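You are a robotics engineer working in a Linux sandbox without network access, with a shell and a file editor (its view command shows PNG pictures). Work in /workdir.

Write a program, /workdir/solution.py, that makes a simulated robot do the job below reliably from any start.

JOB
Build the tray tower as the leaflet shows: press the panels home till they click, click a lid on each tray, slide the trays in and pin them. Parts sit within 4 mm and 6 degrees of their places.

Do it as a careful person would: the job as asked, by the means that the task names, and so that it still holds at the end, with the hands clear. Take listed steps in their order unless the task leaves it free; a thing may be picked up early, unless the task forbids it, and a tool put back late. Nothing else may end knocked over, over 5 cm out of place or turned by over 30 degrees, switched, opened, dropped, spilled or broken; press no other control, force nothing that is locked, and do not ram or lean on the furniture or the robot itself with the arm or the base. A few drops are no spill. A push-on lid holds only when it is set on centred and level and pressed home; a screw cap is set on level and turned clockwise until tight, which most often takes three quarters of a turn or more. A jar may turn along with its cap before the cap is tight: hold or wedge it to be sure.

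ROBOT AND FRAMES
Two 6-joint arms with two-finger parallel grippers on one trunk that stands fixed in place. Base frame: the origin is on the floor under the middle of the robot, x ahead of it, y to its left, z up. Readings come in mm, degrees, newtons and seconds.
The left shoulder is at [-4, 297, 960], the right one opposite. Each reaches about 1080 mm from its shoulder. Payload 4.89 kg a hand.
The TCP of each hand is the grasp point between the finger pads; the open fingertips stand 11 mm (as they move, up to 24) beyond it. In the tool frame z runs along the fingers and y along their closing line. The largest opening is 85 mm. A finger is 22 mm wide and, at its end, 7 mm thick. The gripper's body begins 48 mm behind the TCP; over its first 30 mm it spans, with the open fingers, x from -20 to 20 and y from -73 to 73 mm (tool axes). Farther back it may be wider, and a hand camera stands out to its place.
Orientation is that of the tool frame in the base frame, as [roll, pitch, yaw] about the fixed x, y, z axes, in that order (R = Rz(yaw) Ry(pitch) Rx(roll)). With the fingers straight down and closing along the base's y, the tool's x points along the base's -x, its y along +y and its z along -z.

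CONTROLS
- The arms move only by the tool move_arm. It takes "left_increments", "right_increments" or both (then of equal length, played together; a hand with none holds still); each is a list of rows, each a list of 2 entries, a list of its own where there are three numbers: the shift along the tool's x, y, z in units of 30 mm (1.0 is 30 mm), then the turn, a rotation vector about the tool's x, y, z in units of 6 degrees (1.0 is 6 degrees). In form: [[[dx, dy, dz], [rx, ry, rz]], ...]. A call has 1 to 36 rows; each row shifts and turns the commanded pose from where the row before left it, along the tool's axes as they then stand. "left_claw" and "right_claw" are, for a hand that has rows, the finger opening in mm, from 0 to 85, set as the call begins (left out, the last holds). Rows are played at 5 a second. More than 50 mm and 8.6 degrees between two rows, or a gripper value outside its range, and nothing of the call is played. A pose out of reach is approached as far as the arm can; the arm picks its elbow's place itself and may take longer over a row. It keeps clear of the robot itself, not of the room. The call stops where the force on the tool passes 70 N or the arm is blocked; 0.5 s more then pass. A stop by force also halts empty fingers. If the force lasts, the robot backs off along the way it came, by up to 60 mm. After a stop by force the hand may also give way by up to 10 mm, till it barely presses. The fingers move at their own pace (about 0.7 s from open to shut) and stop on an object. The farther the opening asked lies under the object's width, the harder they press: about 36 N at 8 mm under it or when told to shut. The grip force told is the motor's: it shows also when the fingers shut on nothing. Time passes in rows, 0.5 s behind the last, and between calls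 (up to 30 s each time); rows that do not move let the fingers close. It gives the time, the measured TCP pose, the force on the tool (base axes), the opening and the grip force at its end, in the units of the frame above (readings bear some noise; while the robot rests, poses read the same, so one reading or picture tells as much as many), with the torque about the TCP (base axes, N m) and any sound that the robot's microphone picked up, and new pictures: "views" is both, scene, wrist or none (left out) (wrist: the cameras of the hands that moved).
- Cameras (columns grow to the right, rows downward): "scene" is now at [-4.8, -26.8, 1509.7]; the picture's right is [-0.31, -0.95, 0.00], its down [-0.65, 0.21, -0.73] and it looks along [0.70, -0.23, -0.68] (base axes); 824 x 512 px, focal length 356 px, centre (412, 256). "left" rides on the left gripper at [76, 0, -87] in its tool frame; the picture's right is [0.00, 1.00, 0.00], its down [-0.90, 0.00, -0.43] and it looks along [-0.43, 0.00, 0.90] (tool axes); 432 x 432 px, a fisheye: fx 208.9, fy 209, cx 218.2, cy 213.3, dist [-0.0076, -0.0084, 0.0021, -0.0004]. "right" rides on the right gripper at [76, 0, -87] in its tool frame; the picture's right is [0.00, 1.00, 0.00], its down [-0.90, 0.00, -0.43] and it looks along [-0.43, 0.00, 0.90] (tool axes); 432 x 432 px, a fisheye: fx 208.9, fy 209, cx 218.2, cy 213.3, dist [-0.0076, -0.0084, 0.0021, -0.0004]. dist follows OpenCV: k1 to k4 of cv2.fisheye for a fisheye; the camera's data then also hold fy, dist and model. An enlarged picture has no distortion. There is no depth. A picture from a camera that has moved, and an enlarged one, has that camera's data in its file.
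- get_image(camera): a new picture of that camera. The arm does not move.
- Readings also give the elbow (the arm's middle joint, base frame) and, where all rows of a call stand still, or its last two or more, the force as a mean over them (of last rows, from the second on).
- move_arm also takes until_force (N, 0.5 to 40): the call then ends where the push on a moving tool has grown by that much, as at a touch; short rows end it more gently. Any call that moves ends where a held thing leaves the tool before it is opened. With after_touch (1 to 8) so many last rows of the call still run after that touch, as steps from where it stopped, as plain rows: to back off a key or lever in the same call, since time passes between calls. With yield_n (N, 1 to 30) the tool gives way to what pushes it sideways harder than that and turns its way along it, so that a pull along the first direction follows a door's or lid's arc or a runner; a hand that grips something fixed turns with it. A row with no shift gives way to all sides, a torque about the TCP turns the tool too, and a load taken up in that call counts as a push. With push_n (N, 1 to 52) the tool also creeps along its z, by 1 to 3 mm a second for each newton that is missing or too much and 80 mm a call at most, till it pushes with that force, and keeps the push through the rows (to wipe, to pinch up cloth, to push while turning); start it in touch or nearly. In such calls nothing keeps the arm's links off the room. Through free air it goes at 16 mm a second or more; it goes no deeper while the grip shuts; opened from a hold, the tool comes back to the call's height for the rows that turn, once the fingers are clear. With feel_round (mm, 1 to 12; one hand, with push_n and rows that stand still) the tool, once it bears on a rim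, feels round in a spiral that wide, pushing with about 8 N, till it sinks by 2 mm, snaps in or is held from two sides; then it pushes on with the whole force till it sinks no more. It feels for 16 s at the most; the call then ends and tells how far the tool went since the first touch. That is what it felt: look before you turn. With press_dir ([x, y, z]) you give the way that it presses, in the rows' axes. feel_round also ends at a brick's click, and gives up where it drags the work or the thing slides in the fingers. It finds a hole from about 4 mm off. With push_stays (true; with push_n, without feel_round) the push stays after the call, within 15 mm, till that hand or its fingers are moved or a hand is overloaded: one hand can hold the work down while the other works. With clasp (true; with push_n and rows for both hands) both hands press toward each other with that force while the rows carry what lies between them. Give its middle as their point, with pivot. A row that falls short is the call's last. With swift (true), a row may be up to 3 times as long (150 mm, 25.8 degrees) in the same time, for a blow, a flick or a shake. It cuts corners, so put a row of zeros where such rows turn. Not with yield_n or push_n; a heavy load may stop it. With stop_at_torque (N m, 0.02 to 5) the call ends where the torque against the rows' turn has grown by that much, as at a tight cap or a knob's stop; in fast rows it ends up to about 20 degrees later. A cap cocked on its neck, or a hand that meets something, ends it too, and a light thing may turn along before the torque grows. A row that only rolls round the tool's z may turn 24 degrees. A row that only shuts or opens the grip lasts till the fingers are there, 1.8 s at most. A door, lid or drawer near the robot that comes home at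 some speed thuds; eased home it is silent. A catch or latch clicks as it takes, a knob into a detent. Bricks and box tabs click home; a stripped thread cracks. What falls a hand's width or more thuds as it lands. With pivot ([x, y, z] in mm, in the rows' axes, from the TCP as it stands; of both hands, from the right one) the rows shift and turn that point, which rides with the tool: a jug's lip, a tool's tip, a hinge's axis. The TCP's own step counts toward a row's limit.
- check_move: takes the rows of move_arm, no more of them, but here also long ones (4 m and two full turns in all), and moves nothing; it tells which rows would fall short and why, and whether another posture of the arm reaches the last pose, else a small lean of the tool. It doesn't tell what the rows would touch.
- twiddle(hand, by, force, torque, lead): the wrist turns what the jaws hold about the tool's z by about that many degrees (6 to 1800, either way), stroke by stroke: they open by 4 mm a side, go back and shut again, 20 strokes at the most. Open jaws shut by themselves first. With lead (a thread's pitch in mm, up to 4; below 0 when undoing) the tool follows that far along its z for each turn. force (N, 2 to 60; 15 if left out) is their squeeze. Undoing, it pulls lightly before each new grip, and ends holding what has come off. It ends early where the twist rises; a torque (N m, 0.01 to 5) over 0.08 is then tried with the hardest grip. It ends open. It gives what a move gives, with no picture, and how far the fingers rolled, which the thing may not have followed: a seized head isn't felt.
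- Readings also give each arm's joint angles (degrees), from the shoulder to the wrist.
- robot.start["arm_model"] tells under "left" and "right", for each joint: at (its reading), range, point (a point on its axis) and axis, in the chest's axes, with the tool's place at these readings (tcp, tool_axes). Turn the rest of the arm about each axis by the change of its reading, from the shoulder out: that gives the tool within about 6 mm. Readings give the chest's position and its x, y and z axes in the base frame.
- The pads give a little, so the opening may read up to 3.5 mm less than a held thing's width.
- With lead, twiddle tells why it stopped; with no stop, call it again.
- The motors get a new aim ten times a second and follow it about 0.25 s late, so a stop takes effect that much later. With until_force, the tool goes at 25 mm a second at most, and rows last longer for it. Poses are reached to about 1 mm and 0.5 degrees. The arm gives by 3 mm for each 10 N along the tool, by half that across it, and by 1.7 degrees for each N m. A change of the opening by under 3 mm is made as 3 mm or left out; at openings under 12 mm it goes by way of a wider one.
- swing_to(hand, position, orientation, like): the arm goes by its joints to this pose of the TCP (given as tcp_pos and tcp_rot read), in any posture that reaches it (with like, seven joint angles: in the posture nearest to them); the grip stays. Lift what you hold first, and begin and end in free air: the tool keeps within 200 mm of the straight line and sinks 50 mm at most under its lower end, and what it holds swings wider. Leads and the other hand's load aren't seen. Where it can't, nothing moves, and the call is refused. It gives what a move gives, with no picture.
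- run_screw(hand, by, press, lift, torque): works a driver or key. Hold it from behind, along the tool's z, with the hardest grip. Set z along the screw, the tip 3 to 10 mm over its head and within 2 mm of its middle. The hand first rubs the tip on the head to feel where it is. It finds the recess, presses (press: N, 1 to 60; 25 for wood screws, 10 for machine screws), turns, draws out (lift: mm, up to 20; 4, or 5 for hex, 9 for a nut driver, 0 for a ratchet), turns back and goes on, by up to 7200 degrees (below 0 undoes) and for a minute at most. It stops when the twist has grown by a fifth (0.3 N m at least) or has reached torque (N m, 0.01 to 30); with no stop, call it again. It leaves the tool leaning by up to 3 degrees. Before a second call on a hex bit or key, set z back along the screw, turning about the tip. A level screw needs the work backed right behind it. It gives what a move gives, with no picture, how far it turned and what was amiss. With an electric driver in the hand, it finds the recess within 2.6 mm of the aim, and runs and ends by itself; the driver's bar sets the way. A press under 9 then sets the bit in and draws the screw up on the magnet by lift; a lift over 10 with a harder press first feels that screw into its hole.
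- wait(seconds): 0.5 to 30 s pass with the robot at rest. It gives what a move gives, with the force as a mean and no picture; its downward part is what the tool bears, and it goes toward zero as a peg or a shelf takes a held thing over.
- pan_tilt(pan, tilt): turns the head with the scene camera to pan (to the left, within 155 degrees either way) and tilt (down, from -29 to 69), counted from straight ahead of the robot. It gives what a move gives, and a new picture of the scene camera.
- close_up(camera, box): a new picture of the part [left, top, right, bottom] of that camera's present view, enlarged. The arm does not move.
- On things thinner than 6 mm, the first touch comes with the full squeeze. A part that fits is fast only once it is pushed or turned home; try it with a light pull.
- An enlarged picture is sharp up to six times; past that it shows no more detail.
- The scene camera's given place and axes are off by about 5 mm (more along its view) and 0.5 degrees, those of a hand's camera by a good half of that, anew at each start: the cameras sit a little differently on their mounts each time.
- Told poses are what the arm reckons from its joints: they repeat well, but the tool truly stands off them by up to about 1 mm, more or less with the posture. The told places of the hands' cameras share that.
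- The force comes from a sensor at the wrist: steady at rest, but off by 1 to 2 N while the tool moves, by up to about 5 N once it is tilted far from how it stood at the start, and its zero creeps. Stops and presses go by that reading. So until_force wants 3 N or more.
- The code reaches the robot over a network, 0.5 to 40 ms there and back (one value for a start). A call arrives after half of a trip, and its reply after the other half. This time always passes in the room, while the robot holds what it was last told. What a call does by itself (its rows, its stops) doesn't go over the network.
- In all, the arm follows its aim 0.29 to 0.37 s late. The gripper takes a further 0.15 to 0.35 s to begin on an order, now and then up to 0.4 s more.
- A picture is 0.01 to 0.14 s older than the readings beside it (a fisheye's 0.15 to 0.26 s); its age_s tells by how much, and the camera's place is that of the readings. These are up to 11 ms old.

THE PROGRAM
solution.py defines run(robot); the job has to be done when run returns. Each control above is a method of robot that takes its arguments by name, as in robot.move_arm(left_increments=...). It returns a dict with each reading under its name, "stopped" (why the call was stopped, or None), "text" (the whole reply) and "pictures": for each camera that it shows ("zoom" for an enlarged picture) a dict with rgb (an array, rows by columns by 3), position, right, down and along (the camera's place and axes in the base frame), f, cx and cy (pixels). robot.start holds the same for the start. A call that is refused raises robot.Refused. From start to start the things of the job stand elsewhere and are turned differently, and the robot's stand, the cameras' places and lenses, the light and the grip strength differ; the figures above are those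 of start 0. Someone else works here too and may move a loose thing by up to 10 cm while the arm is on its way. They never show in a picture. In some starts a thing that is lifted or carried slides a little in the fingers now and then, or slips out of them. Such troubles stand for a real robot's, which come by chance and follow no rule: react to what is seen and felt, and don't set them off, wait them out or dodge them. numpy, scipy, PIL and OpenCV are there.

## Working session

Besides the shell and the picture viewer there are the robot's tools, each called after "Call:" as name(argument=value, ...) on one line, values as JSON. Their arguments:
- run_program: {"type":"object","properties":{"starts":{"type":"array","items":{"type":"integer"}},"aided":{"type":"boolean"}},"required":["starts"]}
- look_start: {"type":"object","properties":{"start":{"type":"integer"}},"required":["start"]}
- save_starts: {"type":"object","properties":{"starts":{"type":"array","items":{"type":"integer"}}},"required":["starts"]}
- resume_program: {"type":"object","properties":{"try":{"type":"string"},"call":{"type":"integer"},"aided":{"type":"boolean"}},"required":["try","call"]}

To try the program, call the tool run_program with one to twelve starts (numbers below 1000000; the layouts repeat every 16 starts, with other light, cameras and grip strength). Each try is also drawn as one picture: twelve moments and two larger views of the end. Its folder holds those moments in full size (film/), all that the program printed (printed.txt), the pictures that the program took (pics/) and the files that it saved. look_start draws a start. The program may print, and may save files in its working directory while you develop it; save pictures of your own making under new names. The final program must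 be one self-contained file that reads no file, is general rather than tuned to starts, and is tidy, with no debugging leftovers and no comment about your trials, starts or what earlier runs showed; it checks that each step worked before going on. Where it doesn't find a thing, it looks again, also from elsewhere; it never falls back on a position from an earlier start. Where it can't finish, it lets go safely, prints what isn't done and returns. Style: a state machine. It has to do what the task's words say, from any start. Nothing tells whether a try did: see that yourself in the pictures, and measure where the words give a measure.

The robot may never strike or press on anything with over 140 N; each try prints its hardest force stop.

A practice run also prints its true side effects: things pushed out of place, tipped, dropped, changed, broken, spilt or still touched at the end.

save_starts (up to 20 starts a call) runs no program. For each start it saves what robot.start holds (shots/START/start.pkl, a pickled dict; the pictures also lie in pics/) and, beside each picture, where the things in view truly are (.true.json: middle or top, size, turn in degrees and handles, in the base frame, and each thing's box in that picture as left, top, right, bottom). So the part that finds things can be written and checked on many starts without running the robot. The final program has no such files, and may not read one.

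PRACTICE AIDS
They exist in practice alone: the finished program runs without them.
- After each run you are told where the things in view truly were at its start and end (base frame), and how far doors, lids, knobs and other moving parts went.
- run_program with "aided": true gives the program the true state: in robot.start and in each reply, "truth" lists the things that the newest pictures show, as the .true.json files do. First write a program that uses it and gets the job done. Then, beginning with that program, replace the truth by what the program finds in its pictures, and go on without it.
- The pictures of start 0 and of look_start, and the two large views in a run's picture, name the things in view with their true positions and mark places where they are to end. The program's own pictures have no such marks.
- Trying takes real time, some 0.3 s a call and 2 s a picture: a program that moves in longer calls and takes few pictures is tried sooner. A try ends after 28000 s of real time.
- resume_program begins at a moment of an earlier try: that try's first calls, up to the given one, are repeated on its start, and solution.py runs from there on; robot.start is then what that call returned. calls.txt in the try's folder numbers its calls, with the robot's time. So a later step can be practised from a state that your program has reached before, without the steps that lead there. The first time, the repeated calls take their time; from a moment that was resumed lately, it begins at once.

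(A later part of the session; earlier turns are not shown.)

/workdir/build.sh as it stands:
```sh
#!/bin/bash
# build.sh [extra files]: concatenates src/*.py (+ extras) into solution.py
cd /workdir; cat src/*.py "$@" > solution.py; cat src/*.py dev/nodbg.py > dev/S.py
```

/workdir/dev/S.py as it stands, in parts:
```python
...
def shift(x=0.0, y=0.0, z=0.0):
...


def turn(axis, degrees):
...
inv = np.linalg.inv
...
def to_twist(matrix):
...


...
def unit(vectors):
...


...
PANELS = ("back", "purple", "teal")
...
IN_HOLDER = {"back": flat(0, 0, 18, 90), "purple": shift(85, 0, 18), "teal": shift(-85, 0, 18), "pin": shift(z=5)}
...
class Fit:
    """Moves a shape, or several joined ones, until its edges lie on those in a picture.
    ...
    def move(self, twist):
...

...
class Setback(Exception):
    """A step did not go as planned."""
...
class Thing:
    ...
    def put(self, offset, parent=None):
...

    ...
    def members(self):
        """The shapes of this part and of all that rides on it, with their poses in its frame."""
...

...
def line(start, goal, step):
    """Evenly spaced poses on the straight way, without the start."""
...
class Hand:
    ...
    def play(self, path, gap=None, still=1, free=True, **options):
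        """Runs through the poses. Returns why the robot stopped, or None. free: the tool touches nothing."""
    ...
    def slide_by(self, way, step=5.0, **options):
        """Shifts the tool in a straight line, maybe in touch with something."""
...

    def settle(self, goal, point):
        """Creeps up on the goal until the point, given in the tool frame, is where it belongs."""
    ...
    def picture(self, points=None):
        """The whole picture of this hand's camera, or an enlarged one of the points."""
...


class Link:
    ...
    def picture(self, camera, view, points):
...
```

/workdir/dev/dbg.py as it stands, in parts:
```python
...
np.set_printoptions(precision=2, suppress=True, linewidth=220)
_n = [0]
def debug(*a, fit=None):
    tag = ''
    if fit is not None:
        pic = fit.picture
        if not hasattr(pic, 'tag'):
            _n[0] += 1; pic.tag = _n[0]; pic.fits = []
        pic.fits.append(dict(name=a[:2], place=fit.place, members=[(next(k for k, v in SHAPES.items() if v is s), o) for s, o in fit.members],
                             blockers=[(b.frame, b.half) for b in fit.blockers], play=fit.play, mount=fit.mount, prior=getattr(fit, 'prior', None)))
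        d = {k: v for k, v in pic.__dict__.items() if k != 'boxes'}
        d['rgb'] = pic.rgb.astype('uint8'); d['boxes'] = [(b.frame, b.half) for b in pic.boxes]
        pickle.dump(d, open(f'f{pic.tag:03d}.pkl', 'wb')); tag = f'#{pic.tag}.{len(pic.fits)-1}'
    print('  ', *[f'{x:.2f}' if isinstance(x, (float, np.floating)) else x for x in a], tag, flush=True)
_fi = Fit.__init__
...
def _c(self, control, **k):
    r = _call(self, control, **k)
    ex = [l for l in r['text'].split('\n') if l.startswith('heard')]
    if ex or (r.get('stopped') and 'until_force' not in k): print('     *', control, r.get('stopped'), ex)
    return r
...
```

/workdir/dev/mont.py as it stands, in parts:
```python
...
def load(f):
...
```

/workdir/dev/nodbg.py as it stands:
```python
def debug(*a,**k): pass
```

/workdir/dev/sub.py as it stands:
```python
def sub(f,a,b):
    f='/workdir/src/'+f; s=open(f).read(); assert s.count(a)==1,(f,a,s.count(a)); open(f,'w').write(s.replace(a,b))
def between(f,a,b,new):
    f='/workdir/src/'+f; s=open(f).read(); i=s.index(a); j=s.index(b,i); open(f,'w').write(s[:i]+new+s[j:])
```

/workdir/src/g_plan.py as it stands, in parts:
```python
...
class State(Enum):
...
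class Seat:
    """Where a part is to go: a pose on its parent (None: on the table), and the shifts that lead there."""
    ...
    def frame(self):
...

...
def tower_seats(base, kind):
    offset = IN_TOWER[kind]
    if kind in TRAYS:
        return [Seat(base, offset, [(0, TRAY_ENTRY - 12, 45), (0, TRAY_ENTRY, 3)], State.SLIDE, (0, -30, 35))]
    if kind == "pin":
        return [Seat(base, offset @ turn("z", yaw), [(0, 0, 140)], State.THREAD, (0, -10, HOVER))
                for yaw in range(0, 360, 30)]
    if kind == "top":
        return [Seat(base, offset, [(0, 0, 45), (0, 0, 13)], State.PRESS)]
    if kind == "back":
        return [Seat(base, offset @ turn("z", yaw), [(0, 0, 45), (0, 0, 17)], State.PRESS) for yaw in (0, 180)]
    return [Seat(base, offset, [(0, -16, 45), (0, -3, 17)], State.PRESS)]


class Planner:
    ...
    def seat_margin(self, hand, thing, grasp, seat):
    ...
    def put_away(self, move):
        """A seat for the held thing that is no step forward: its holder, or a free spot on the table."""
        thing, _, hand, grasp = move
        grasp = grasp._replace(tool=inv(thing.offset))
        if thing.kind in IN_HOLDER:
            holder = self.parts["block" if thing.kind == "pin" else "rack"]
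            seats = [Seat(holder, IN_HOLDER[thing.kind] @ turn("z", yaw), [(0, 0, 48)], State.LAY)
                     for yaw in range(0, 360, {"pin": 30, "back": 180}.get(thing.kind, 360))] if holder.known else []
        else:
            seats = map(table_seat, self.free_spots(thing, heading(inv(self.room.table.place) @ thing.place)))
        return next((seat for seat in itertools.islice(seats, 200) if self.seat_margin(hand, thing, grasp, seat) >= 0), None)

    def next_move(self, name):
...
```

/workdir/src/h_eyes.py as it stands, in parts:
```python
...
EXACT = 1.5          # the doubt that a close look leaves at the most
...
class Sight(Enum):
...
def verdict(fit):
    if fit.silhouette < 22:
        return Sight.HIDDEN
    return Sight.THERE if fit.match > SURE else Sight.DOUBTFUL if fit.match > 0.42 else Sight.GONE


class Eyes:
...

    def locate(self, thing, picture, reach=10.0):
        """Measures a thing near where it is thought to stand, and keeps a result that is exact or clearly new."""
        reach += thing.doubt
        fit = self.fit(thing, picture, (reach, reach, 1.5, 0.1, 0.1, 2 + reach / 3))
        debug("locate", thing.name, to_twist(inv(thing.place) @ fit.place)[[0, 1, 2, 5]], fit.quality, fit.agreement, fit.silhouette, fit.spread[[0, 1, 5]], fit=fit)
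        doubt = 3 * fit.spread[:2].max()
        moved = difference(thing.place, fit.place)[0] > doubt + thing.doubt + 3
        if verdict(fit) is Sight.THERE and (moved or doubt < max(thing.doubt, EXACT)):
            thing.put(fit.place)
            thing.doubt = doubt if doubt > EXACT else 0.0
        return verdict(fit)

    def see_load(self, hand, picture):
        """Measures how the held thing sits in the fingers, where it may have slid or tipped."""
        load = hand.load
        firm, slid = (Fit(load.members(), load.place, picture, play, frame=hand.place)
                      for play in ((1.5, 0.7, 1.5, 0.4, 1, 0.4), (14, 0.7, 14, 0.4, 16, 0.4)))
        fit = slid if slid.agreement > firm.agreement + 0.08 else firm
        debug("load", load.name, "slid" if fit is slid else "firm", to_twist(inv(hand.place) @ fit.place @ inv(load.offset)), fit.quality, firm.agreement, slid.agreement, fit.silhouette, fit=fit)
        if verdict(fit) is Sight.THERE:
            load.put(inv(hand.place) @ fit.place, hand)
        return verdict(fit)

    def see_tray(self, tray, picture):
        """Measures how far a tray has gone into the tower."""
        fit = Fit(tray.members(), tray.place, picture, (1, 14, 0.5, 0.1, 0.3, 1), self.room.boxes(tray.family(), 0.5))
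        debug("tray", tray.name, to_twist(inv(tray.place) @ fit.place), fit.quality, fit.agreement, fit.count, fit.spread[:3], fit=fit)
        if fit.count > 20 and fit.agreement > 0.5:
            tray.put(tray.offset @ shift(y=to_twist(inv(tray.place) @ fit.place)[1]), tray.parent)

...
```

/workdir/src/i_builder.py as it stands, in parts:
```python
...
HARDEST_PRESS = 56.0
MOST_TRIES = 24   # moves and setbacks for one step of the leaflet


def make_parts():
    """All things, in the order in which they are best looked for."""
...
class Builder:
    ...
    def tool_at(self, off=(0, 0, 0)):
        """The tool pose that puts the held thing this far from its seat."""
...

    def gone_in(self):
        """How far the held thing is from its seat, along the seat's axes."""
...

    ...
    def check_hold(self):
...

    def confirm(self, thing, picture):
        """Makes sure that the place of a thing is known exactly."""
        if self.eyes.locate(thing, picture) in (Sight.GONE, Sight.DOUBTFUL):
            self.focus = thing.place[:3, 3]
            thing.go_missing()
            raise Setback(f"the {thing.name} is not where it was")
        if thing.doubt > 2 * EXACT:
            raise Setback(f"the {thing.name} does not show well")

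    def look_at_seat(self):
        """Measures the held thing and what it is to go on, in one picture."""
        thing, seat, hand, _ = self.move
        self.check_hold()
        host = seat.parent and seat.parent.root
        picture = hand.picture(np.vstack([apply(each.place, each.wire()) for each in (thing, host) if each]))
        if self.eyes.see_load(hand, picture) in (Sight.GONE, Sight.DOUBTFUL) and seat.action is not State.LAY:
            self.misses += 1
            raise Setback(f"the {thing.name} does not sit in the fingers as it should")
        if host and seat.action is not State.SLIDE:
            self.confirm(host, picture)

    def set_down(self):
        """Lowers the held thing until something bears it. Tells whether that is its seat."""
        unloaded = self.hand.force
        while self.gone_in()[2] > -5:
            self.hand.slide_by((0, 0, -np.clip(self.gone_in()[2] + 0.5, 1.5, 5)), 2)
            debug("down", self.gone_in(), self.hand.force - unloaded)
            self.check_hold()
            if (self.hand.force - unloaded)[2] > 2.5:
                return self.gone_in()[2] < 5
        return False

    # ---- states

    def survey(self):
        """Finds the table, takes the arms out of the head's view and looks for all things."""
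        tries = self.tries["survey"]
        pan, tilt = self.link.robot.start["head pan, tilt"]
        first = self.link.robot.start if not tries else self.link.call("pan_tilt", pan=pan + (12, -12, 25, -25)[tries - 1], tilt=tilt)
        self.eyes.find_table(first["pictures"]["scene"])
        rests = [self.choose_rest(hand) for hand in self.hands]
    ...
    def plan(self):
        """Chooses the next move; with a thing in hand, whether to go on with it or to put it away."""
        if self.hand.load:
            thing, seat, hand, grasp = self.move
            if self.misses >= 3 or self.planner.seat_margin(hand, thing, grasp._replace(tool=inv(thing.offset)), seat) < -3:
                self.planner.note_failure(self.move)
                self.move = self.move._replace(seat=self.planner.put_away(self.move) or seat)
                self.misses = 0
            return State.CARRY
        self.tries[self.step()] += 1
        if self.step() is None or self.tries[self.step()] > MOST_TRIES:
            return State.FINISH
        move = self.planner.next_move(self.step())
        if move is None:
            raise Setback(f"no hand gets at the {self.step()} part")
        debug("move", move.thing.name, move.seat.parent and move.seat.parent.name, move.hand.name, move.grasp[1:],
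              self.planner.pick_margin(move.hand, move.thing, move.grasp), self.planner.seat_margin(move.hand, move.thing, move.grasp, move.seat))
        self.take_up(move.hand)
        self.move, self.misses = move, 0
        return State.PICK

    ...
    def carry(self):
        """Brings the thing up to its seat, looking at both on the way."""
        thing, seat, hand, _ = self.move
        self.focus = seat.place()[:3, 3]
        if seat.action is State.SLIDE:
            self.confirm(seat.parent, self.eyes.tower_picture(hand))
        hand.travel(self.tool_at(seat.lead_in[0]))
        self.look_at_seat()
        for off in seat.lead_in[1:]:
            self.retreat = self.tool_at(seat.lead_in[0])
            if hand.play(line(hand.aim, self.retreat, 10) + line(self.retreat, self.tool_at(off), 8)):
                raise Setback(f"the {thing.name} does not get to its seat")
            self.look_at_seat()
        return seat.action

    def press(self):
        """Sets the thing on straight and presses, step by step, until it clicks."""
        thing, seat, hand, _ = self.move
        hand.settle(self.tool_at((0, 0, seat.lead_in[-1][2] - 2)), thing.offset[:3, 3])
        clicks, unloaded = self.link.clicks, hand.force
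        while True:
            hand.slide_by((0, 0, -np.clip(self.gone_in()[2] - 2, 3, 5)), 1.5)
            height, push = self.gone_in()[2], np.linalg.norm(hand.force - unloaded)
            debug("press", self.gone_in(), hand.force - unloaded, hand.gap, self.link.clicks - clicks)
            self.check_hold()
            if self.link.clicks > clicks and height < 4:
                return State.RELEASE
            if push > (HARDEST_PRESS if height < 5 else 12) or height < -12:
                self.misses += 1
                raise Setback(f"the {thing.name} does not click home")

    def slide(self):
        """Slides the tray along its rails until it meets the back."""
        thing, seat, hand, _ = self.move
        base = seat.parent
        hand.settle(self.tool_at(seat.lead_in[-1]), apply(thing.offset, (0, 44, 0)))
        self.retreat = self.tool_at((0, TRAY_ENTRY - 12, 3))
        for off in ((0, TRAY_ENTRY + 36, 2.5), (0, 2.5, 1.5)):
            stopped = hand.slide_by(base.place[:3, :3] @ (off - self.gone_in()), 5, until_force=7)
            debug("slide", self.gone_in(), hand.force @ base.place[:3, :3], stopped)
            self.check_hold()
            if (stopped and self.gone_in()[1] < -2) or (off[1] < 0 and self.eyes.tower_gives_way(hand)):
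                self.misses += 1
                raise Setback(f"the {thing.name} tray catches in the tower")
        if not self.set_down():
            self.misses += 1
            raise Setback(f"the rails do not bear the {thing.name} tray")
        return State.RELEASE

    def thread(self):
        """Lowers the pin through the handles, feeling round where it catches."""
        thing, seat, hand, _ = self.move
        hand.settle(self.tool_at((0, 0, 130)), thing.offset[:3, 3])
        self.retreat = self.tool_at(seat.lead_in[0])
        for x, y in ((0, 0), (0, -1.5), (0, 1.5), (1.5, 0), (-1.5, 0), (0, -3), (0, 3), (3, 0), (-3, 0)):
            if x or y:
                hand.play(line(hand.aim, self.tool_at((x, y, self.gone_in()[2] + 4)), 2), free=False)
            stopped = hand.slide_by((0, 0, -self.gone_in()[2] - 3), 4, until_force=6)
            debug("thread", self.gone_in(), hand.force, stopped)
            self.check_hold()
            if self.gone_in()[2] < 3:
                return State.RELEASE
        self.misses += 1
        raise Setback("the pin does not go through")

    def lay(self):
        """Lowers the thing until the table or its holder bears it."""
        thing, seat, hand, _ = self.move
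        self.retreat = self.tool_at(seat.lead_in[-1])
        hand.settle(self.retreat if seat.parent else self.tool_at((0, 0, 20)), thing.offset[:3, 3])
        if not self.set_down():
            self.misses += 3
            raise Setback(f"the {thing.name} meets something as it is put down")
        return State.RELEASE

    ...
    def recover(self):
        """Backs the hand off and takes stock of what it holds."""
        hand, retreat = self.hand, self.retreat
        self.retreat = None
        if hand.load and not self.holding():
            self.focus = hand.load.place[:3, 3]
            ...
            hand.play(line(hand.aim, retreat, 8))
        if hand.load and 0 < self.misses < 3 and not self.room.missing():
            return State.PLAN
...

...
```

```bash
cd /workdir/dev; python3 - <<'E'
from sub import *
between('h_eyes.py','''        load = hand.load
        firm, slid''','''        if verdict(fit) is Sight.THERE:
            load.put(''','''        load = hand.load

        def attempt(slide, tilt, play):
            start = hand.place @ shift(z=slide) @ turn("y", tilt) @ load.offset
            return Fit(load.members(), start, picture, play, frame=hand.place)

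        def evidence(fit):
            return fit.count * (3 * fit.agreement - 2)

        firm = attempt(0, 0, (1.5, 0.7, 1.5, 0.4, 1, 0.4))
        slid = max((attempt(slide, tilt, (5, 0.7, 6, 0.4, 8, 0.4)) for slide in (0, 11, -11) for tilt in (0, 13, -13)),
                   key=evidence)
        fit = slid if evidence(slid) > evidence(firm) + 0.15 * firm.count else firm
        debug("load", load.name, "slid" if fit is slid else "firm", to_twist(inv(hand.place) @ fit.place @ inv(load.offset)), fit.quality, firm.agreement, slid.agreement, fit.silhouette, fit=fit)
''')
sub('h_eyes.py',"if fit.silhouette < 22:","if fit.silhouette < 20:")
sub('h_eyes.py','''    def locate(self, thing, picture, reach=10.0):
        """Measures a thing near where it is thought to stand, and keeps a result that is exact or clearly new."""
''','''    def locate(self, thing, picture, reach=10.0, refine=True):
        """Measures a thing near where it is thought to stand. Keeps a result that is clearly new or, to refine, exact."""
''')
sub('h_eyes.py',"""(moved or doubt < max(thing.doubt, EXACT)):""","""(moved or (refine and doubt < max(thing.doubt, EXACT))):""")
sub('h_eyes.py',"""> doubt + thing.doubt + 3""","""> doubt + thing.doubt + 2.5""")
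sub('i_builder.py','''    def confirm(self, thing, picture):''','''    def confirm(self, thing, picture, refine=True):''')
sub('i_builder.py','''self.eyes.locate(thing, picture) in''','''self.eyes.locate(thing, picture, refine=refine) in''')
sub('i_builder.py','''    def look_at_seat(self):
        """Measures the held thing and what it is to go on, in one picture."""''','''    def look_at_seat(self, refine):
        """Measures the held thing and what it is to go on, in one picture."""''')
sub('i_builder.py','''            self.confirm(host, picture)

''','''            self.confirm(host, picture, refine)

''')
sub('i_builder.py','''        self.look_at_seat()
        for off''','''        self.look_at_seat(refine=True)
        for off''')
sub('i_builder.py','''            self.look_at_seat()
        return''','''            self.look_at_seat(refine=False)
        return''')
between('i_builder.py','    def set_down(self):','    # ---- states','''    def miss(self, what):
        self.misses += 1
        return Setback(f"the {self.move.thing.name} {what}")

    def probes(self):
        """Shifts round the seat, first along the way in which the fingers hold the thing least surely."""
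        ways = unit(self.hand.aim[:3, :2].T * (1, 1, 0)) @ self.move.seat.frame[:3, :3]
        return np.array(PROBES) @ ways

    def lower(self, depth, step):
        """Lowers the held thing to this height over its seat. Tells whether something bore it before."""
        unloaded = self.hand.force
        while self.gone_in()[2] > depth:
            self.hand.slide_by((0, 0, -np.clip(self.gone_in()[2] + 0.5, step, 4.5)), 1.5)
            debug("down", self.gone_in(), self.hand.force - unloaded)
            self.check_hold()
            if (self.hand.force - unloaded)[2] > 2.5:
                return self.gone_in()[2] > depth
        return False

    def enter(self):
        """Brings the held thing past the rim of its seat, or else to where it has sunk the deepest."""
        thing, seat, hand, _ = self.move
        over, heights = seat.lead_in[-1][2] - 2, []
        for probe in self.probes():
            hand.settle(self.tool_at(probe + (0, 0, over)), thing.offset[:3, 3])
            if not self.lower(max(over - 8, over / 2), 2):
                return
            heights.append((self.gone_in()[2] + 0.2 * np.linalg.norm(probe), tuple(probe)))
            hand.slide_by((0, 0, over - self.gone_in()[2] + 1), 3)
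        hand.settle(self.tool_at(np.add(min(heights)[1], (0, 0, over))), thing.offset[:3, 3])

    def set_down(self):
        """Lowers the held thing until something bears it. Tells whether that is its seat."""
        return self.lower(-18, 1.5) and self.gone_in()[2] < 6

''')
between('i_builder.py','    def press(self):','    def slide(self):','''    def press(self):
        """Sets the thing into its seat and presses, step by step, until it clicks."""
        thing, _, hand, _ = self.move
        clicks, unloaded, touch = self.link.clicks, hand.force, None
        self.enter()
        while self.link.clicks == clicks:
            height, push = self.gone_in()[2], np.linalg.norm(hand.force - unloaded)
            debug("press", self.gone_in(), hand.force - unloaded, hand.gap)
            if touch is None and push > 10:
                touch = height
            if touch is not None and height < touch - 4:
                thing.put(inv(hand.place) @ shift(z=touch - 1 - height) @ thing.place, hand)
                raise self.miss("slides in the fingers as it is pressed")
            if push > (HARDEST_PRESS if height < 8 else 25) or height < -18:
                raise self.miss("does not click home")
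            hand.slide_by((0, 0, -np.clip(height - 2, 3, 5)), 1.5)
            self.check_hold()
        debug("home", self.gone_in(), hand.force - unloaded)
        return State.RELEASE

''')
sub('i_builder.py','''            self.misses += 1
            raise Setback(f"the {thing.name} does not sit in the fingers as it should")''','''            raise self.miss("does not sit in the fingers as it should")''')
sub('i_builder.py','''                self.misses += 1
                raise Setback(f"the {thing.name} tray catches in the tower")
        if not self.set_down():
            self.misses += 1
            raise Setback(f"the rails do not bear the {thing.name} tray")''','''                raise self.miss("tray catches in the tower")
        if not self.set_down():
            raise self.miss("tray does not come to lie on its rails")''')
sub('i_builder.py','''        for x, y in ((0, 0), (0, -1.5), (0, 1.5), (1.5, 0), (-1.5, 0), (0, -3), (0, 3), (3, 0), (-3, 0)):
            if x or y:
                hand.play(line(hand.aim, self.tool_at((x, y, self.gone_in()[2] + 4)), 2), free=False)
''','''        for probe in self.probes():
            if probe.any():
                hand.play(line(hand.aim, self.tool_at(probe + (0, 0, self.gone_in()[2] + 4)), 2), free=False)
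''')
sub('i_builder.py','''        self.misses += 1
        raise Setback("the pin does not go through")''','''        raise self.miss("does not go through the handles")''')
sub('i_builder.py','''        self.retreat = self.tool_at(seat.lead_in[-1])
        hand.settle(self.retreat if seat.parent else self.tool_at((0, 0, 20)), thing.offset[:3, 3])
        if not self.set_down():
            self.misses += 3
            raise Setback(f"the {thing.name} meets something as it is put down")
''','''        self.retreat = self.tool_at(seat.lead_in[0])
        if seat.parent:
            self.enter()
        else:
            hand.settle(self.tool_at((0, 0, 20)), thing.offset[:3, 3])
        if not self.set_down():
            self.misses = MOST_MISSES
            raise Setback(f"the {thing.name} does not come to rest where it is put down")
''')
sub('i_builder.py',"self.misses >= 3 or","self.misses >= MOST_MISSES or")
sub('i_builder.py',"0 < self.misses < 3 and","0 < self.misses < MOST_MISSES and")
sub('i_builder.py',"""MOST_TRIES = 24   # moves and setbacks for one step of the leaflet
""","""MOST_TRIES = 24   # moves and setbacks for one step of the leaflet
MOST_MISSES = 3   # failed tries at a seat, before the thing is put down and taken anew
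PROBES = ((0, 0), (1.3, 0), (-1.3, 0), (0, 1.1), (0, -1.1), (2.6, 0), (-2.6, 0), (0, 2.2), (0, -2.2), (4, 0), (-4, 0))
""")
sub('g_plan.py','''    if kind == "back":
        return [Seat(base, offset @ turn("z", yaw), [(0, 0, 45), (0, 0, 17)], State.PRESS) for yaw in (0, 180)]
''','''    if kind == "back":
        return [Seat(base, offset, [(0, 0, 45), (0, 0, 17)], State.PRESS)]
''')
between('g_plan.py','''        if thing.kind in IN_HOLDER:
            holder''','''        else:
            seats = map(table_seat''','''        if thing.kind == "pin":
            seats = [Seat(self.parts["block"], IN_HOLDER["pin"] @ turn("z", yaw), [(0, 0, 70), (0, 0, 47)], State.LAY)
                     for yaw in range(0, 360, 30)]
        elif thing.kind in PANELS:
            seats = [Seat(self.parts["rack"], IN_HOLDER[thing.kind], [(0, 0, 45), (0, 0, 17)], State.LAY)]
''')
sub('g_plan.py','''        return next((seat for seat in itertools.islice(seats, 200) if self.seat_margin(hand, thing, grasp, seat) >= 0), None)''','''        return next((seat for seat in itertools.islice(seats, 200)
                     if (seat.parent is None or seat.parent.known) and self.seat_margin(hand, thing, grasp, seat) >= 0), None)''')
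E
cd ..; ./build.sh dev/dbg.py; cd dev; python3 tplan.py 0 8 9 10 2>&1 | cut -c1-150 | head -70
```

```text
0 4s back>base r w6 l30 m20/30; purple>base r w6 l-10 m10/30; teal>base r w6 l-30 m25/30; top>base r w14 l0 m25/24; base>TABLE(0,-180) r w44 l0 m30/23
8 3s back>base r w6 l20 m16/30; purple>base r w6 l0 m10/24; base>TABLE(0,-177) r w6 l0 m30/13; teal>base r w6 l30 m29/30; top>base r w14 l0 m30/24; li
9 4s back>base r w6 l0 m27/30; purple>base r w6 l0 m30/30; teal>base r w6 l20 m27/30; top>base r w14 l0 m30/24; base>TABLE(20,-109) r w14 l0 m20/29; l
10 4s back>base r w6 l-10 m18/29; purple>base r w6 l0 m30/30; teal>base r w6 l30 m10/30; top>base r w14 l0 m30/24; base>TABLE(0,-97) r w14 l0 m20/26; 
```

```bash
cd /workdir; python3 - <<'E'
s=open('dev/dbg.py').read()
s=s.replace("_n = [0]\n","""_n = [0]
import builtins as _b
def _log(*a):
    with open('log.txt', 'a') as f: _b.print(*a, file=f)
def print(*a, **k):
    _log(*a)
    _n.append(0)
    if len(_n) < 8 or 'Not done' in str(a[0]) or 'is built' in str(a[0]): _b.print(*a)
""")
s=s.replace("    print('  ', *[f'{x:.2f}' if isinstance(x, (float, np.floating)) else x for x in a], tag, flush=True)","    _log('  ', *[f'{x:.2f}' if isinstance(x, (float, np.floating)) else x for x in a], tag)")
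s=s.replace("print('     *', control","_log('     *', control")
open('dev/dbg.py','w').write(s)
E
./build.sh dev/dbg.py; python3 -c "import solution"
```

```text
(no output)
```

Call:
run_program(starts=[32,33,35,36,37,38,39,40])

```text
start 32: the program ran to its end; ended at 1606 s after 1129 calls; force stops 0; side effects: none; picture: runs/016_start32/film.png
truly, at the start (base frame, mm): tower base middle [738.0, -205.0, 749.0], turned 90.0 degrees; green drill tray middle [726.0, -479.0, 747.0], turned -80.0 degrees; yellow drill tray middle [698.0, -318.0, 747.0], turned -88.0 degrees; red drill tray middle [711.0, -582.0, 747.0], turned 95.0 degrees; blue drill tray middle [724.0, -393.0, 747.0], turned -87.0 degrees; locking pin middle [689.0, 86.0, 815.0], turned -82.0 degrees; teal tower side middle [848.0, 133.0, 822.0], turned -85.0 degrees; tower back middle [855.0, 51.0, 822.0], turned -85.0 degrees; purple tower side middle [862.0, -31.0, 822.0], turned -85.0 degrees; tower top middle [702.0, -75.0, 754.0], turned 76.0 degrees; tray lid middle [1006.0, -549.0, 747.0], turned -2.0 degrees; tray lid middle [894.0, -189.0, 747.0], turned -97.0 degrees; tray lid middle [918.0, -520.0, 747.0], turned 163.0 degrees; tray lid middle [900.0, -315.0, 747.0], turned -114.0 degrees; pin block middle [689.0, 86.0, 762.0], turned -82.0 degrees; panel rack middle [855.0, 51.0, 749.0], turned -85.0 degrees
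truly, at the end (base frame, mm): tower base middle [723.0, -207.0, 749.0], turned -90.0 degrees; green drill tray middle [720.0, -207.0, 769.0], turned -90.0 degrees; yellow drill tray middle [719.0, -207.0, 801.0], turned -90.0 degrees; red drill tray middle [719.0, -206.0, 833.0], turned -90.0 degrees; blue drill tray middle [718.0, -207.0, 865.0], turned -91.0 degrees; locking pin middle [672.0, -205.0, 818.0], turned -89.0 degrees; teal tower side middle [733.0, -178.0, 822.0], turned -89.0 degrees; tower back middle [782.0, -206.0, 822.0], turned -90.0 degrees; purple tower side middle [733.0, -235.0, 822.0], turned -90.0 degrees; tower top middle [738.0, -206.0, 904.0], turned -90.0 degrees; tray lid middle [733.0, -207.0, 877.0], turned 89.0 degrees; tray lid middle [734.0, -207.0, 813.0], turned 90.0 degrees; tray lid middle [734.0, -206.0, 845.0], turned -90.0 degrees; tray lid middle [735.0, -207.0, 781.0], turned 90.0 degrees
press: the purple slides in the fingers as it is pressed
press: the teal does not click home
press: the teal does not click home
press: the teal does not click home
press: the teal does not click home
press: the teal does not click home
The tray tower is built and pinned.

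start 33: the program ran to its end; ended at 745 s after 488 calls; force stops 0; side effects: none; picture: runs/016_start33/film.png
truly, at the start (base frame, mm): tower base middle [639.0, 518.0, 749.0], turned -39.0 degrees; green drill tray middle [752.0, 204.0, 747.0], turned -53.0 degrees; yellow drill tray middle [606.0, 316.0, 747.0], turned 149.0 degrees; red drill tray middle [786.0, 77.0, 747.0], turned -31.0 degrees; blue drill tray middle [698.0, 286.0, 747.0], turned -41.0 degrees; locking pin middle [349.0, 574.0, 815.0], turned -17.0 degrees; teal tower side middle [447.0, 773.0, 822.0], turned -53.0 degrees; tower back middle [496.0, 707.0, 822.0], turned -53.0 degrees; purple tower side middle [546.0, 641.0, 822.0], turned -53.0 degrees; tower top middle [459.0, 407.0, 754.0], turned -49.0 degrees; tray lid middle [894.0, 333.0, 747.0], turned -29.0 degrees; tray lid middle [738.0, 452.0, 747.0], turned -38.0 degrees; tray lid middle [980.0, 287.0, 747.0], turned 138.0 degrees; tray lid middle [807.0, 398.0, 747.0], turned -49.0 degrees; pin block middle [349.0, 574.0, 762.0], turned -17.0 degrees; panel rack middle [496.0, 707.0, 749.0], turned -53.0 degrees
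truly, at the end (base frame, mm): tower base middle [638.0, 518.0, 749.0], turned -39.0 degrees; green drill tray middle [635.0, 514.0, 769.0], turned -39.0 degrees; yellow drill tray middle [635.0, 514.0, 801.0], turned -39.0 degrees; red drill tray middle [636.0, 514.0, 833.0], turned -39.0 degrees; blue drill tray middle [635.0, 515.0, 865.0], turned -39.0 degrees; locking pin middle [607.0, 478.0, 818.0], turned 141.0 degrees; teal tower side middle [622.0, 544.0, 822.0], turned -39.0 degrees; tower back middle [675.0, 564.0, 822.0], turned -39.0 degrees; purple tower side middle [667.0, 508.0, 822.0], turned -39.0 degrees; tower top middle [647.0, 530.0, 904.0], turned -39.0 degrees; tray lid middle [645.0, 526.0, 813.0], turned 141.0 degrees; tray lid middle [646.0, 526.0, 845.0], turned 141.0 degrees; tray lid middle [645.0, 527.0, 877.0], turned 141.0 degrees; tray lid middle [645.0, 526.0, 781.0], turned -39.0 degrees; pin block middle [349.0, 574.0, 762.0], turned -17.0 degrees
slide: the yellow tray catches in the tower
slide: the yellow tray catches in the tower
slide: the yellow tray catches in the tower
slide: the red tray catches in the tower
slide: the red tray catches in the tower
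The tray tower is built and pinned.

start 35: the program ran to its end; ended at 692 s after 458 calls; force stops 0; side effects: none; picture: runs/016_start35/film.png
truly, at the start (base frame, mm): tower base middle [748.0, -346.0, 749.0], turned -84.0 degrees; green drill tray middle [613.0, -580.0, 747.0], turned -86.0 degrees; yellow drill tray middle [583.0, -417.0, 747.0], turned -15.0 degrees; red drill tray middle [701.0, -729.0, 747.0], turned -74.0 degrees; blue drill tray middle [554.0, -700.0, 747.0], turned -9.0 degrees; locking pin middle [689.0, -82.0, 815.0], turned -62.0 degrees; teal tower side middle [808.0, -63.0, 822.0], turned -82.0 degrees; tower back middle [819.0, -145.0, 822.0], turned -82.0 degrees; purple tower side middle [830.0, -227.0, 822.0], turned -82.0 degrees; tower top middle [582.0, -188.0, 754.0], turned 6.0 degrees; tray lid middle [830.0, -553.0, 747.0], turned -69.0 degrees; tray lid middle [832.0, -461.0, 747.0], turned -85.0 degrees; tray lid middle [842.0, -681.0, 747.0], turned -60.0 degrees; tray lid middle [691.0, -470.0, 747.0], turned -79.0 degrees; pin block middle [689.0, -82.0, 762.0], turned -62.0 degrees; panel rack middle [819.0, -145.0, 749.0], turned -82.0 degrees
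truly, at the end (base frame, mm): tower base middle [753.0, -344.0, 749.0], turned -84.0 degrees; green drill tray middle [749.0, -343.0, 769.0], turned -84.0 degrees; yellow drill tray middle [749.0, -343.0, 801.0], turned -84.0 degrees; red drill tray middle [749.0, -344.0, 833.0], turned -84.0 degrees; blue drill tray middle [749.0, -345.0, 865.0], turned -84.0 degrees; locking pin middle [701.0, -348.0, 818.0], turned -84.0 degrees; teal tower side middle [760.0, -314.0, 822.0], turned -84.0 degrees; tower back middle [811.0, -337.0, 822.0], turned -84.0 degrees; purple tower side middle [766.0, -371.0, 822.0], turned -84.0 degrees; tower top middle [768.0, -342.0, 904.0], turned -84.0 degrees; tray lid middle [764.0, -343.0, 877.0], turned -84.0 degrees; tray lid middle [764.0, -342.0, 781.0], turned -84.0 degrees; tray lid middle [764.0, -342.0, 845.0], turned -84.0 degrees; tray lid middle [764.0, -341.0, 813.0], turned -84.0 degrees
pick: the red does not come up
pick: the red does not come up
pick: the blue does not come up
The tray tower is built and pinned.

start 36: the simulator could not run this start; take another

start 37: the program ran to its end; ended at 814 s after 524 calls; force stops 0; side effects: none; picture: runs/016_start37/film.png
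truly, at the start (base frame, mm): tower base middle [797.0, -143.0, 749.0], turned -90.0 degrees; green drill tray middle [694.0, -458.0, 747.0], turned -86.0 degrees; yellow drill tray middle [629.0, -237.0, 747.0], turned 83.0 degrees; red drill tray middle [692.0, -565.0, 747.0], turned 82.0 degrees; blue drill tray middle [656.0, -375.0, 747.0], turned -88.0 degrees; locking pin middle [611.0, 64.0, 815.0], turned -106.0 degrees; teal tower side middle [891.0, 140.0, 822.0], turned -97.0 degrees; tower back middle [881.0, 58.0, 822.0], turned -97.0 degrees; purple tower side middle [871.0, -23.0, 822.0], turned -97.0 degrees; tower top middle [638.0, -109.0, 754.0], turned -151.0 degrees; tray lid middle [986.0, -352.0, 747.0], turned 126.0 degrees; tray lid middle [868.0, -245.0, 747.0], turned -89.0 degrees; tray lid middle [870.0, -497.0, 747.0], turned -146.0 degrees; tray lid middle [827.0, -355.0, 747.0], turned -113.0 degrees; pin block middle [611.0, 64.0, 762.0], turned -106.0 degrees; panel rack middle [881.0, 58.0, 749.0], turned -97.0 degrees
truly, at the end (base frame, mm): tower base middle [808.0, -142.0, 749.0], turned -91.0 degrees; green drill tray middle [804.0, -141.0, 769.0], turned -91.0 degrees; yellow drill tray middle [804.0, -142.0, 801.0], turned -91.0 degrees; red drill tray middle [804.0, -141.0, 833.0], turned -91.0 degrees; blue drill tray middle [804.0, -142.0, 865.0], turned -92.0 degrees; locking pin middle [756.0, -139.0, 818.0], turned -91.0 degrees; teal tower side middle [818.0, -113.0, 822.0], turned -91.0 degrees; tower back middle [867.0, -142.0, 822.0], turned -90.0 degrees; purple tower side middle [818.0, -170.0, 822.0], turned -91.0 degrees; tower top middle [823.0, -142.0, 904.0], turned -90.0 degrees; tray lid middle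 [819.0, -142.0, 781.0], turned 89.0 degrees; tray lid middle [819.0, -142.0, 877.0], turned 88.0 degrees; tray lid middle [819.0, -141.0, 845.0], turned -91.0 degrees; tray lid middle [819.0, -142.0, 813.0], turned -91.0 degrees
The tray tower is built and pinned.

start 38: the program ran to its end; ended at 714 s after 450 calls; force stops 0; side effects: none; picture: runs/016_start38/film.png
truly, at the start (base frame, mm): tower base middle [823.0, -223.0, 749.0], turned -109.0 degrees; green drill tray middle [729.0, -535.0, 747.0], turned -90.0 degrees; yellow drill tray middle [638.0, -321.0, 747.0], turned 134.0 degrees; red drill tray middle [700.0, -637.0, 747.0], turned -87.0 degrees; blue drill tray middle [678.0, -445.0, 747.0], turned 81.0 degrees; locking pin middle [690.0, 30.0, 815.0], turned -63.0 degrees; teal tower side middle [867.0, 79.0, 822.0], turned -93.0 degrees; tower back middle [864.0, -3.0, 822.0], turned -93.0 degrees; purple tower side middle [860.0, -86.0, 822.0], turned -93.0 degrees; tower top middle [639.0, -96.0, 754.0], turned -108.0 degrees; tray lid middle [898.0, -532.0, 747.0], turned -94.0 degrees; tray lid middle [795.0, -361.0, 747.0], turned 97.0 degrees; tray lid middle [913.0, -624.0, 747.0], turned -105.0 degrees; tray lid middle [815.0, -450.0, 747.0], turned -86.0 degrees; pin block middle [690.0, 30.0, 762.0], turned -63.0 degrees; panel rack middle [864.0, -3.0, 749.0], turned -93.0 degrees
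truly, at the end (base frame, mm): tower base middle [822.0, -223.0, 749.0], turned -109.0 degrees; green drill tray middle [818.0, -222.0, 769.0], turned -109.0 degrees; yellow drill tray middle [818.0, -222.0, 801.0], turned -109.0 degrees; red drill tray middle [818.0, -222.0, 833.0], turned -109.0 degrees; blue drill tray middle [818.0, -221.0, 865.0], turned -108.0 degrees; locking pin middle [773.0, -208.0, 818.0], turned 41.0 degrees; teal tower side middle [841.0, -199.0, 822.0], turned -109.0 degrees; tower back middle [877.0, -242.0, 822.0], turned -110.0 degrees; purple tower side middle [822.0, -253.0, 822.0], turned -109.0 degrees; tower top middle [836.0, -227.0, 904.0], turned -109.0 degrees; tray lid middle [833.0, -227.0, 845.0], turned -109.0 degrees; tray lid middle [833.0, -227.0, 813.0], turned -109.0 degrees; tray lid middle [832.0, -226.0, 877.0], turned 72.0 degrees; tray lid middle [832.0, -227.0, 781.0], turned -109.0 degrees
press: the purple slides in the fingers as it is pressed
press: the lid 4 does not click home
The tray tower is built and pinned.

start 39: the program ran to its end; ended at 688 s after 468 calls; force stops 0; side effects: none; picture: runs/016_start39/film.png
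truly, at the start (base frame, mm): tower base middle [749.0, -136.0, 749.0], turned -95.0 degrees; green drill tray middle [670.0, -446.0, 747.0], turned -91.0 degrees; yellow drill tray middle [685.0, -264.0, 747.0], turned -70.0 degrees; red drill tray middle [564.0, -534.0, 747.0], turned -92.0 degrees; blue drill tray middle [629.0, -362.0, 747.0], turned 90.0 degrees; locking pin middle [664.0, 158.0, 815.0], turned -103.0 degrees; teal tower side middle [778.0, 165.0, 822.0], turned -86.0 degrees; tower back middle [783.0, 83.0, 822.0], turned -86.0 degrees; purple tower side middle [788.0, 1.0, 822.0], turned -86.0 degrees; tower top middle [595.0, 15.0, 754.0], turned 44.0 degrees; tray lid middle [811.0, -443.0, 747.0], turned -94.0 degrees; tray lid middle [853.0, -265.0, 747.0], turned -179.0 degrees; tray lid middle [953.0, -532.0, 747.0], turned 90.0 degrees; tray lid middle [908.0, -395.0, 747.0], turned -2.0 degrees; pin block middle [664.0, 158.0, 762.0], turned -103.0 degrees; panel rack middle [783.0, 83.0, 749.0], turned -86.0 degrees
truly, at the end (base frame, mm): tower base middle [756.0, -136.0, 749.0], turned -96.0 degrees; green drill tray middle [752.0, -137.0, 769.0], turned -96.0 degrees; yellow drill tray middle [752.0, -135.0, 801.0], turned -96.0 degrees; red drill tray middle [752.0, -135.0, 833.0], turned -96.0 degrees; blue drill tray middle [751.0, -136.0, 865.0], turned -96.0 degrees; locking pin middle [703.0, -132.0, 818.0], turned 174.0 degrees; teal tower side middle [769.0, -109.0, 822.0], turned -96.0 degrees; tower back middle [814.0, -142.0, 822.0], turned -96.0 degrees; purple tower side middle [763.0, -166.0, 822.0], turned -96.0 degrees; tower top middle [770.0, -137.0, 904.0], turned -96.0 degrees; tray lid middle [767.0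, -138.0, 781.0], turned -96.0 degrees; tray lid middle [767.0, -137.0, 813.0], turned -96.0 degrees; tray lid middle [766.0, -138.0, 877.0], turned -96.0 degrees; tray lid middle [767.0, -137.0, 845.0], turned -96.0 degrees
The tray tower is built and pinned.

start 40: the program ran to its end; ended at 751 s after 484 calls; force stops 0; side effects: none; picture: runs/016_start40/film.png
truly, at the start (base frame, mm): tower base middle [823.0, -122.0, 749.0], turned 87.0 degrees; green drill tray middle [656.0, -430.0, 747.0], turned -89.0 degrees; yellow drill tray middle [618.0, -249.0, 747.0], turned 74.0 degrees; red drill tray middle [649.0, -530.0, 747.0], turned 61.0 degrees; blue drill tray middle [638.0, -354.0, 747.0], turned -90.0 degrees; locking pin middle [613.0, 85.0, 815.0], turned -88.0 degrees; teal tower side middle [835.0, 154.0, 822.0], turned -89.0 degrees; tower back middle [836.0, 71.0, 822.0], turned -89.0 degrees; purple tower side middle [836.0, -11.0, 822.0], turned -89.0 degrees; tower top middle [629.0, -83.0, 754.0], turned -164.0 degrees; tray lid middle [914.0, -417.0, 747.0], turned -95.0 degrees; tray lid middle [801.0, -249.0, 747.0], turned -80.0 degrees; tray lid middle [976.0, -521.0, 747.0], turned -30.0 degrees; tray lid middle [795.0, -359.0, 747.0], turned -68.0 degrees; pin block middle [613.0, 85.0, 762.0], turned -88.0 degrees; panel rack middle [836.0, 71.0, 749.0], turned -89.0 degrees
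truly, at the end (base frame, mm): tower base middle [828.0, -120.0, 749.0], turned -90.0 degrees; green drill tray middle [824.0, -120.0, 769.0], turned -90.0 degrees; yellow drill tray middle [824.0, -120.0, 801.0], turned -90.0 degrees; red drill tray middle [823.0, -120.0, 833.0], turned -90.0 degrees; blue drill tray middle [824.0, -120.0, 865.0], turned -90.0 degrees; locking pin middle [775.0, -120.0, 818.0], turned 90.0 degrees; teal tower side middle [838.0, -92.0, 822.0], turned -90.0 degrees; tower back middle [886.0, -120.0, 822.0], turned -90.0 degrees; purple tower side middle [838.0, -149.0, 822.0], turned -90.0 degrees; tower top middle [842.0, -120.0, 904.0], turned -90.0 degrees; tray lid middle [838.0, -120.0, 845.0], turned 90.0 degrees; tray lid middle [839.0, -120.0, 813.0], turned -90.0 degrees; tray lid middle [839.0, -120.0, 877.0], turned -90.0 degrees; tray lid middle [839.0, -120.0, 781.0], turned -90.0 degrees
The tray tower is built and pinned.
```

```bash
cd /workdir; cp solution.py dev/sol_016.py; for s in 32 33 35 37 38 39 40; do echo "== $s"; grep -vE "^   " runs/016_start$s/log.txt | uniq -c; grep -E "slid \[" runs/016_start$s/log.txt | cut -c1-120; done; echo; grep -n -E "move |^[a-z]" runs/016_start32/log.txt | cut -c1-110
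```

```text
== 32
      1 press: the purple slides in the fingers as it is pressed
      6 press: the teal does not click home
      1 check: the lid 2 is not where it was
      1 The tray tower is built and pinned.
   load back slid [ 3.3  -0.29 -3.44  0.08  1.9  -0.06] 0.80 0.76 0.83 138 #9.0
   load purple slid [ 0.2  -0.04  3.25 -0.23 -4.91 -0.09] 0.80 0.48 0.72 117 #14.0
   load teal slid [-2.59  0.24  2.32  0.14 12.12  0.04] 0.85 0.81 0.80 169 #19.0
   load teal slid [  7.9    0.1   -6.64  -0.11 -21.85   0.04] 0.92 0.56 0.95 36 #31.0
   load teal slid [-2.79 -0.56  4.19 -0.04  4.87  0.03] 0.95 0.84 0.97 38 #33.0
   load teal slid [ 3.41 -0.1  -4.66  0.03 -4.12  0.08] 0.78 0.74 0.87 36 #37.0
   load teal slid [-2.55  0.52  5.33 -0.1   2.48 -0.13] 0.96 0.71 0.81 50 #38.0
   load lid 2 slid [  1.02   0.01 -12.13  -0.    -5.77  -0.  ] 0.00 0.05 0.00 36 #84.0
== 33
      3 slide: the yellow tray catches in the tower
      2 slide: the red tray catches in the tower
      1 The tray tower is built and pinned.
   load green slid [-2.52  0.13  4.15  0.03 -1.21 -0.03] 0.96 0.77 0.88 23 #32.0
   load lid 4 slid [ 0.04  0.2   0.46 -0.05  0.02  0.02] 1.00 0.95 1.00 59 #38.0
   load yellow slid [ 0.58 -0.6  -2.16  0.05  0.83  0.01] 1.00 0.84 1.00 28 #54.0
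   load blue slid [-0.93 -0.07  2.24  0.   -3.27  0.  ] 1.00 0.55 0.88 9 #90.0
== 35
      2 pick: the red does not come up
      1 pick: the blue does not come up
      1 The tray tower is built and pinned.
   load back slid [ 1.04 -0.21 -1.99 -0.   -0.35 -0.08] 0.91 0.83 0.90 140 #10.0
   load lid 1 slid [-0.61  0.03  0.48  0.03  0.2  -0.07] 0.98 0.88 0.98 59 #26.0
== 37
      1 The tray tower is built and pinned.
   load red slid [ 0.46  1.04 -2.6   0.58  0.65 -0.93] 0.99 0.89 0.99 103 #53.0
   load red slid [-1.17  0.79  1.46 -0.02 -0.62 -0.06] 1.00 0.88 1.00 26 #61.0
   load blue slid [-0.81  0.62  2.06 -0.01 -0.62 -0.04] 0.81 0.75 0.80 26 #71.0
== 38
      1 press: the purple slides in the fingers as it is pressed
      1 press: the lid 4 does not click home
      1 The tray tower is built and pinned.
   load purple slid [  0.49  -0.07 -13.9   -0.01 -27.96   0.01] 0.77 0.56 0.78 77 #13.0
   load purple slid [ 5.31 -0.01 12.43 -0.2  28.3   0.09] 0.95 0.68 0.94 58 #14.0
   load purple slid [ 0.07 -0.15 -2.66 -0.    6.63 -0.13] 0.84 0.51 0.80 131 #15.0
== 39
      1 The tray tower is built and pinned.
   load yellow slid [ 0.28 -0.13  0.3  -0.04 -0.24  0.02] 1.00 0.89 1.00 32 #43.0
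   load yellow slid [ 0.18 -0.26  0.28  0.03 -0.03 -0.03] 1.00 0.95 1.00 32 #44.0
== 40
      1 The tray tower is built and pinned.
   load green slid [ 0.17 -0.41  0.42 -0.31 -0.39 -0.03] 0.94 0.84 0.95 106 #33.0
   load blue slid [-1.61  0.07  2.86 -0.06 -0.82  0.03] 1.00 0.86 0.96 26 #74.0

47:   move back base right (30, 6, 24, 3.0, False) 19.99 30.00 
76:   move purple base right (-10, 6, 24, 1.5, False) 10.65 30.00 
99:press: the purple slides in the fingers as it is pressed
124:   move teal base right (-30, 6, 24, 4.5, False) 23.50 30.00 
150:press: the teal does not click home
174:press: the teal does not click home
198:press: the teal does not click home
236:press: the teal does not click home
260:press: the teal does not click home
286:press: the teal does not click home
326:   move teal base right (-30, 6, 24, 4.5, False) 26.05 30.00 
352:   move top base right (0, 14, 31, 0.0, False) 24.55 14.49 
374:   move base None right (0, 14, 31, 1.0, False) 14.47 22.60 
392:   move lid 1 green right (10, 36, 53, 3.0, False) 30.00 20.00 
414:   move green None right (10, 36, 53, 4.0, False) 24.00 25.46 
432:   move green base right (35, 26, 40, 4.5, False) 8.10 20.00 
452:   move lid 4 yellow right (10, 36, 53, 3.0, False) 29.12 19.82 
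474:   move yellow base right (15, 26, 40, 2.5, False) 13.73 16.00 
495:   move red None right (30, 33, 48, 5.0, False) 15.85 9.76 
513:   move lid 3 red right (20, 12, 29, 2.0, False) 21.32 21.00 
535:   move red base right (15, 26, 40, 2.5, False) 23.84 16.00 
555:   move lid 2 None right (-40, 12, 38, 15.0, True) 17.90 30.00 
573:check: the lid 2 is not where it was
582:   move lid 2 blue right (30, 12, 29, 3.0, False) 27.46 24.00 
603:   move blue base right (10, 26, 40, 2.0, False) 22.00 20.00 
624:   move pin base right (0, 18, 38, 0.0, False) 30.00 16.00 
```

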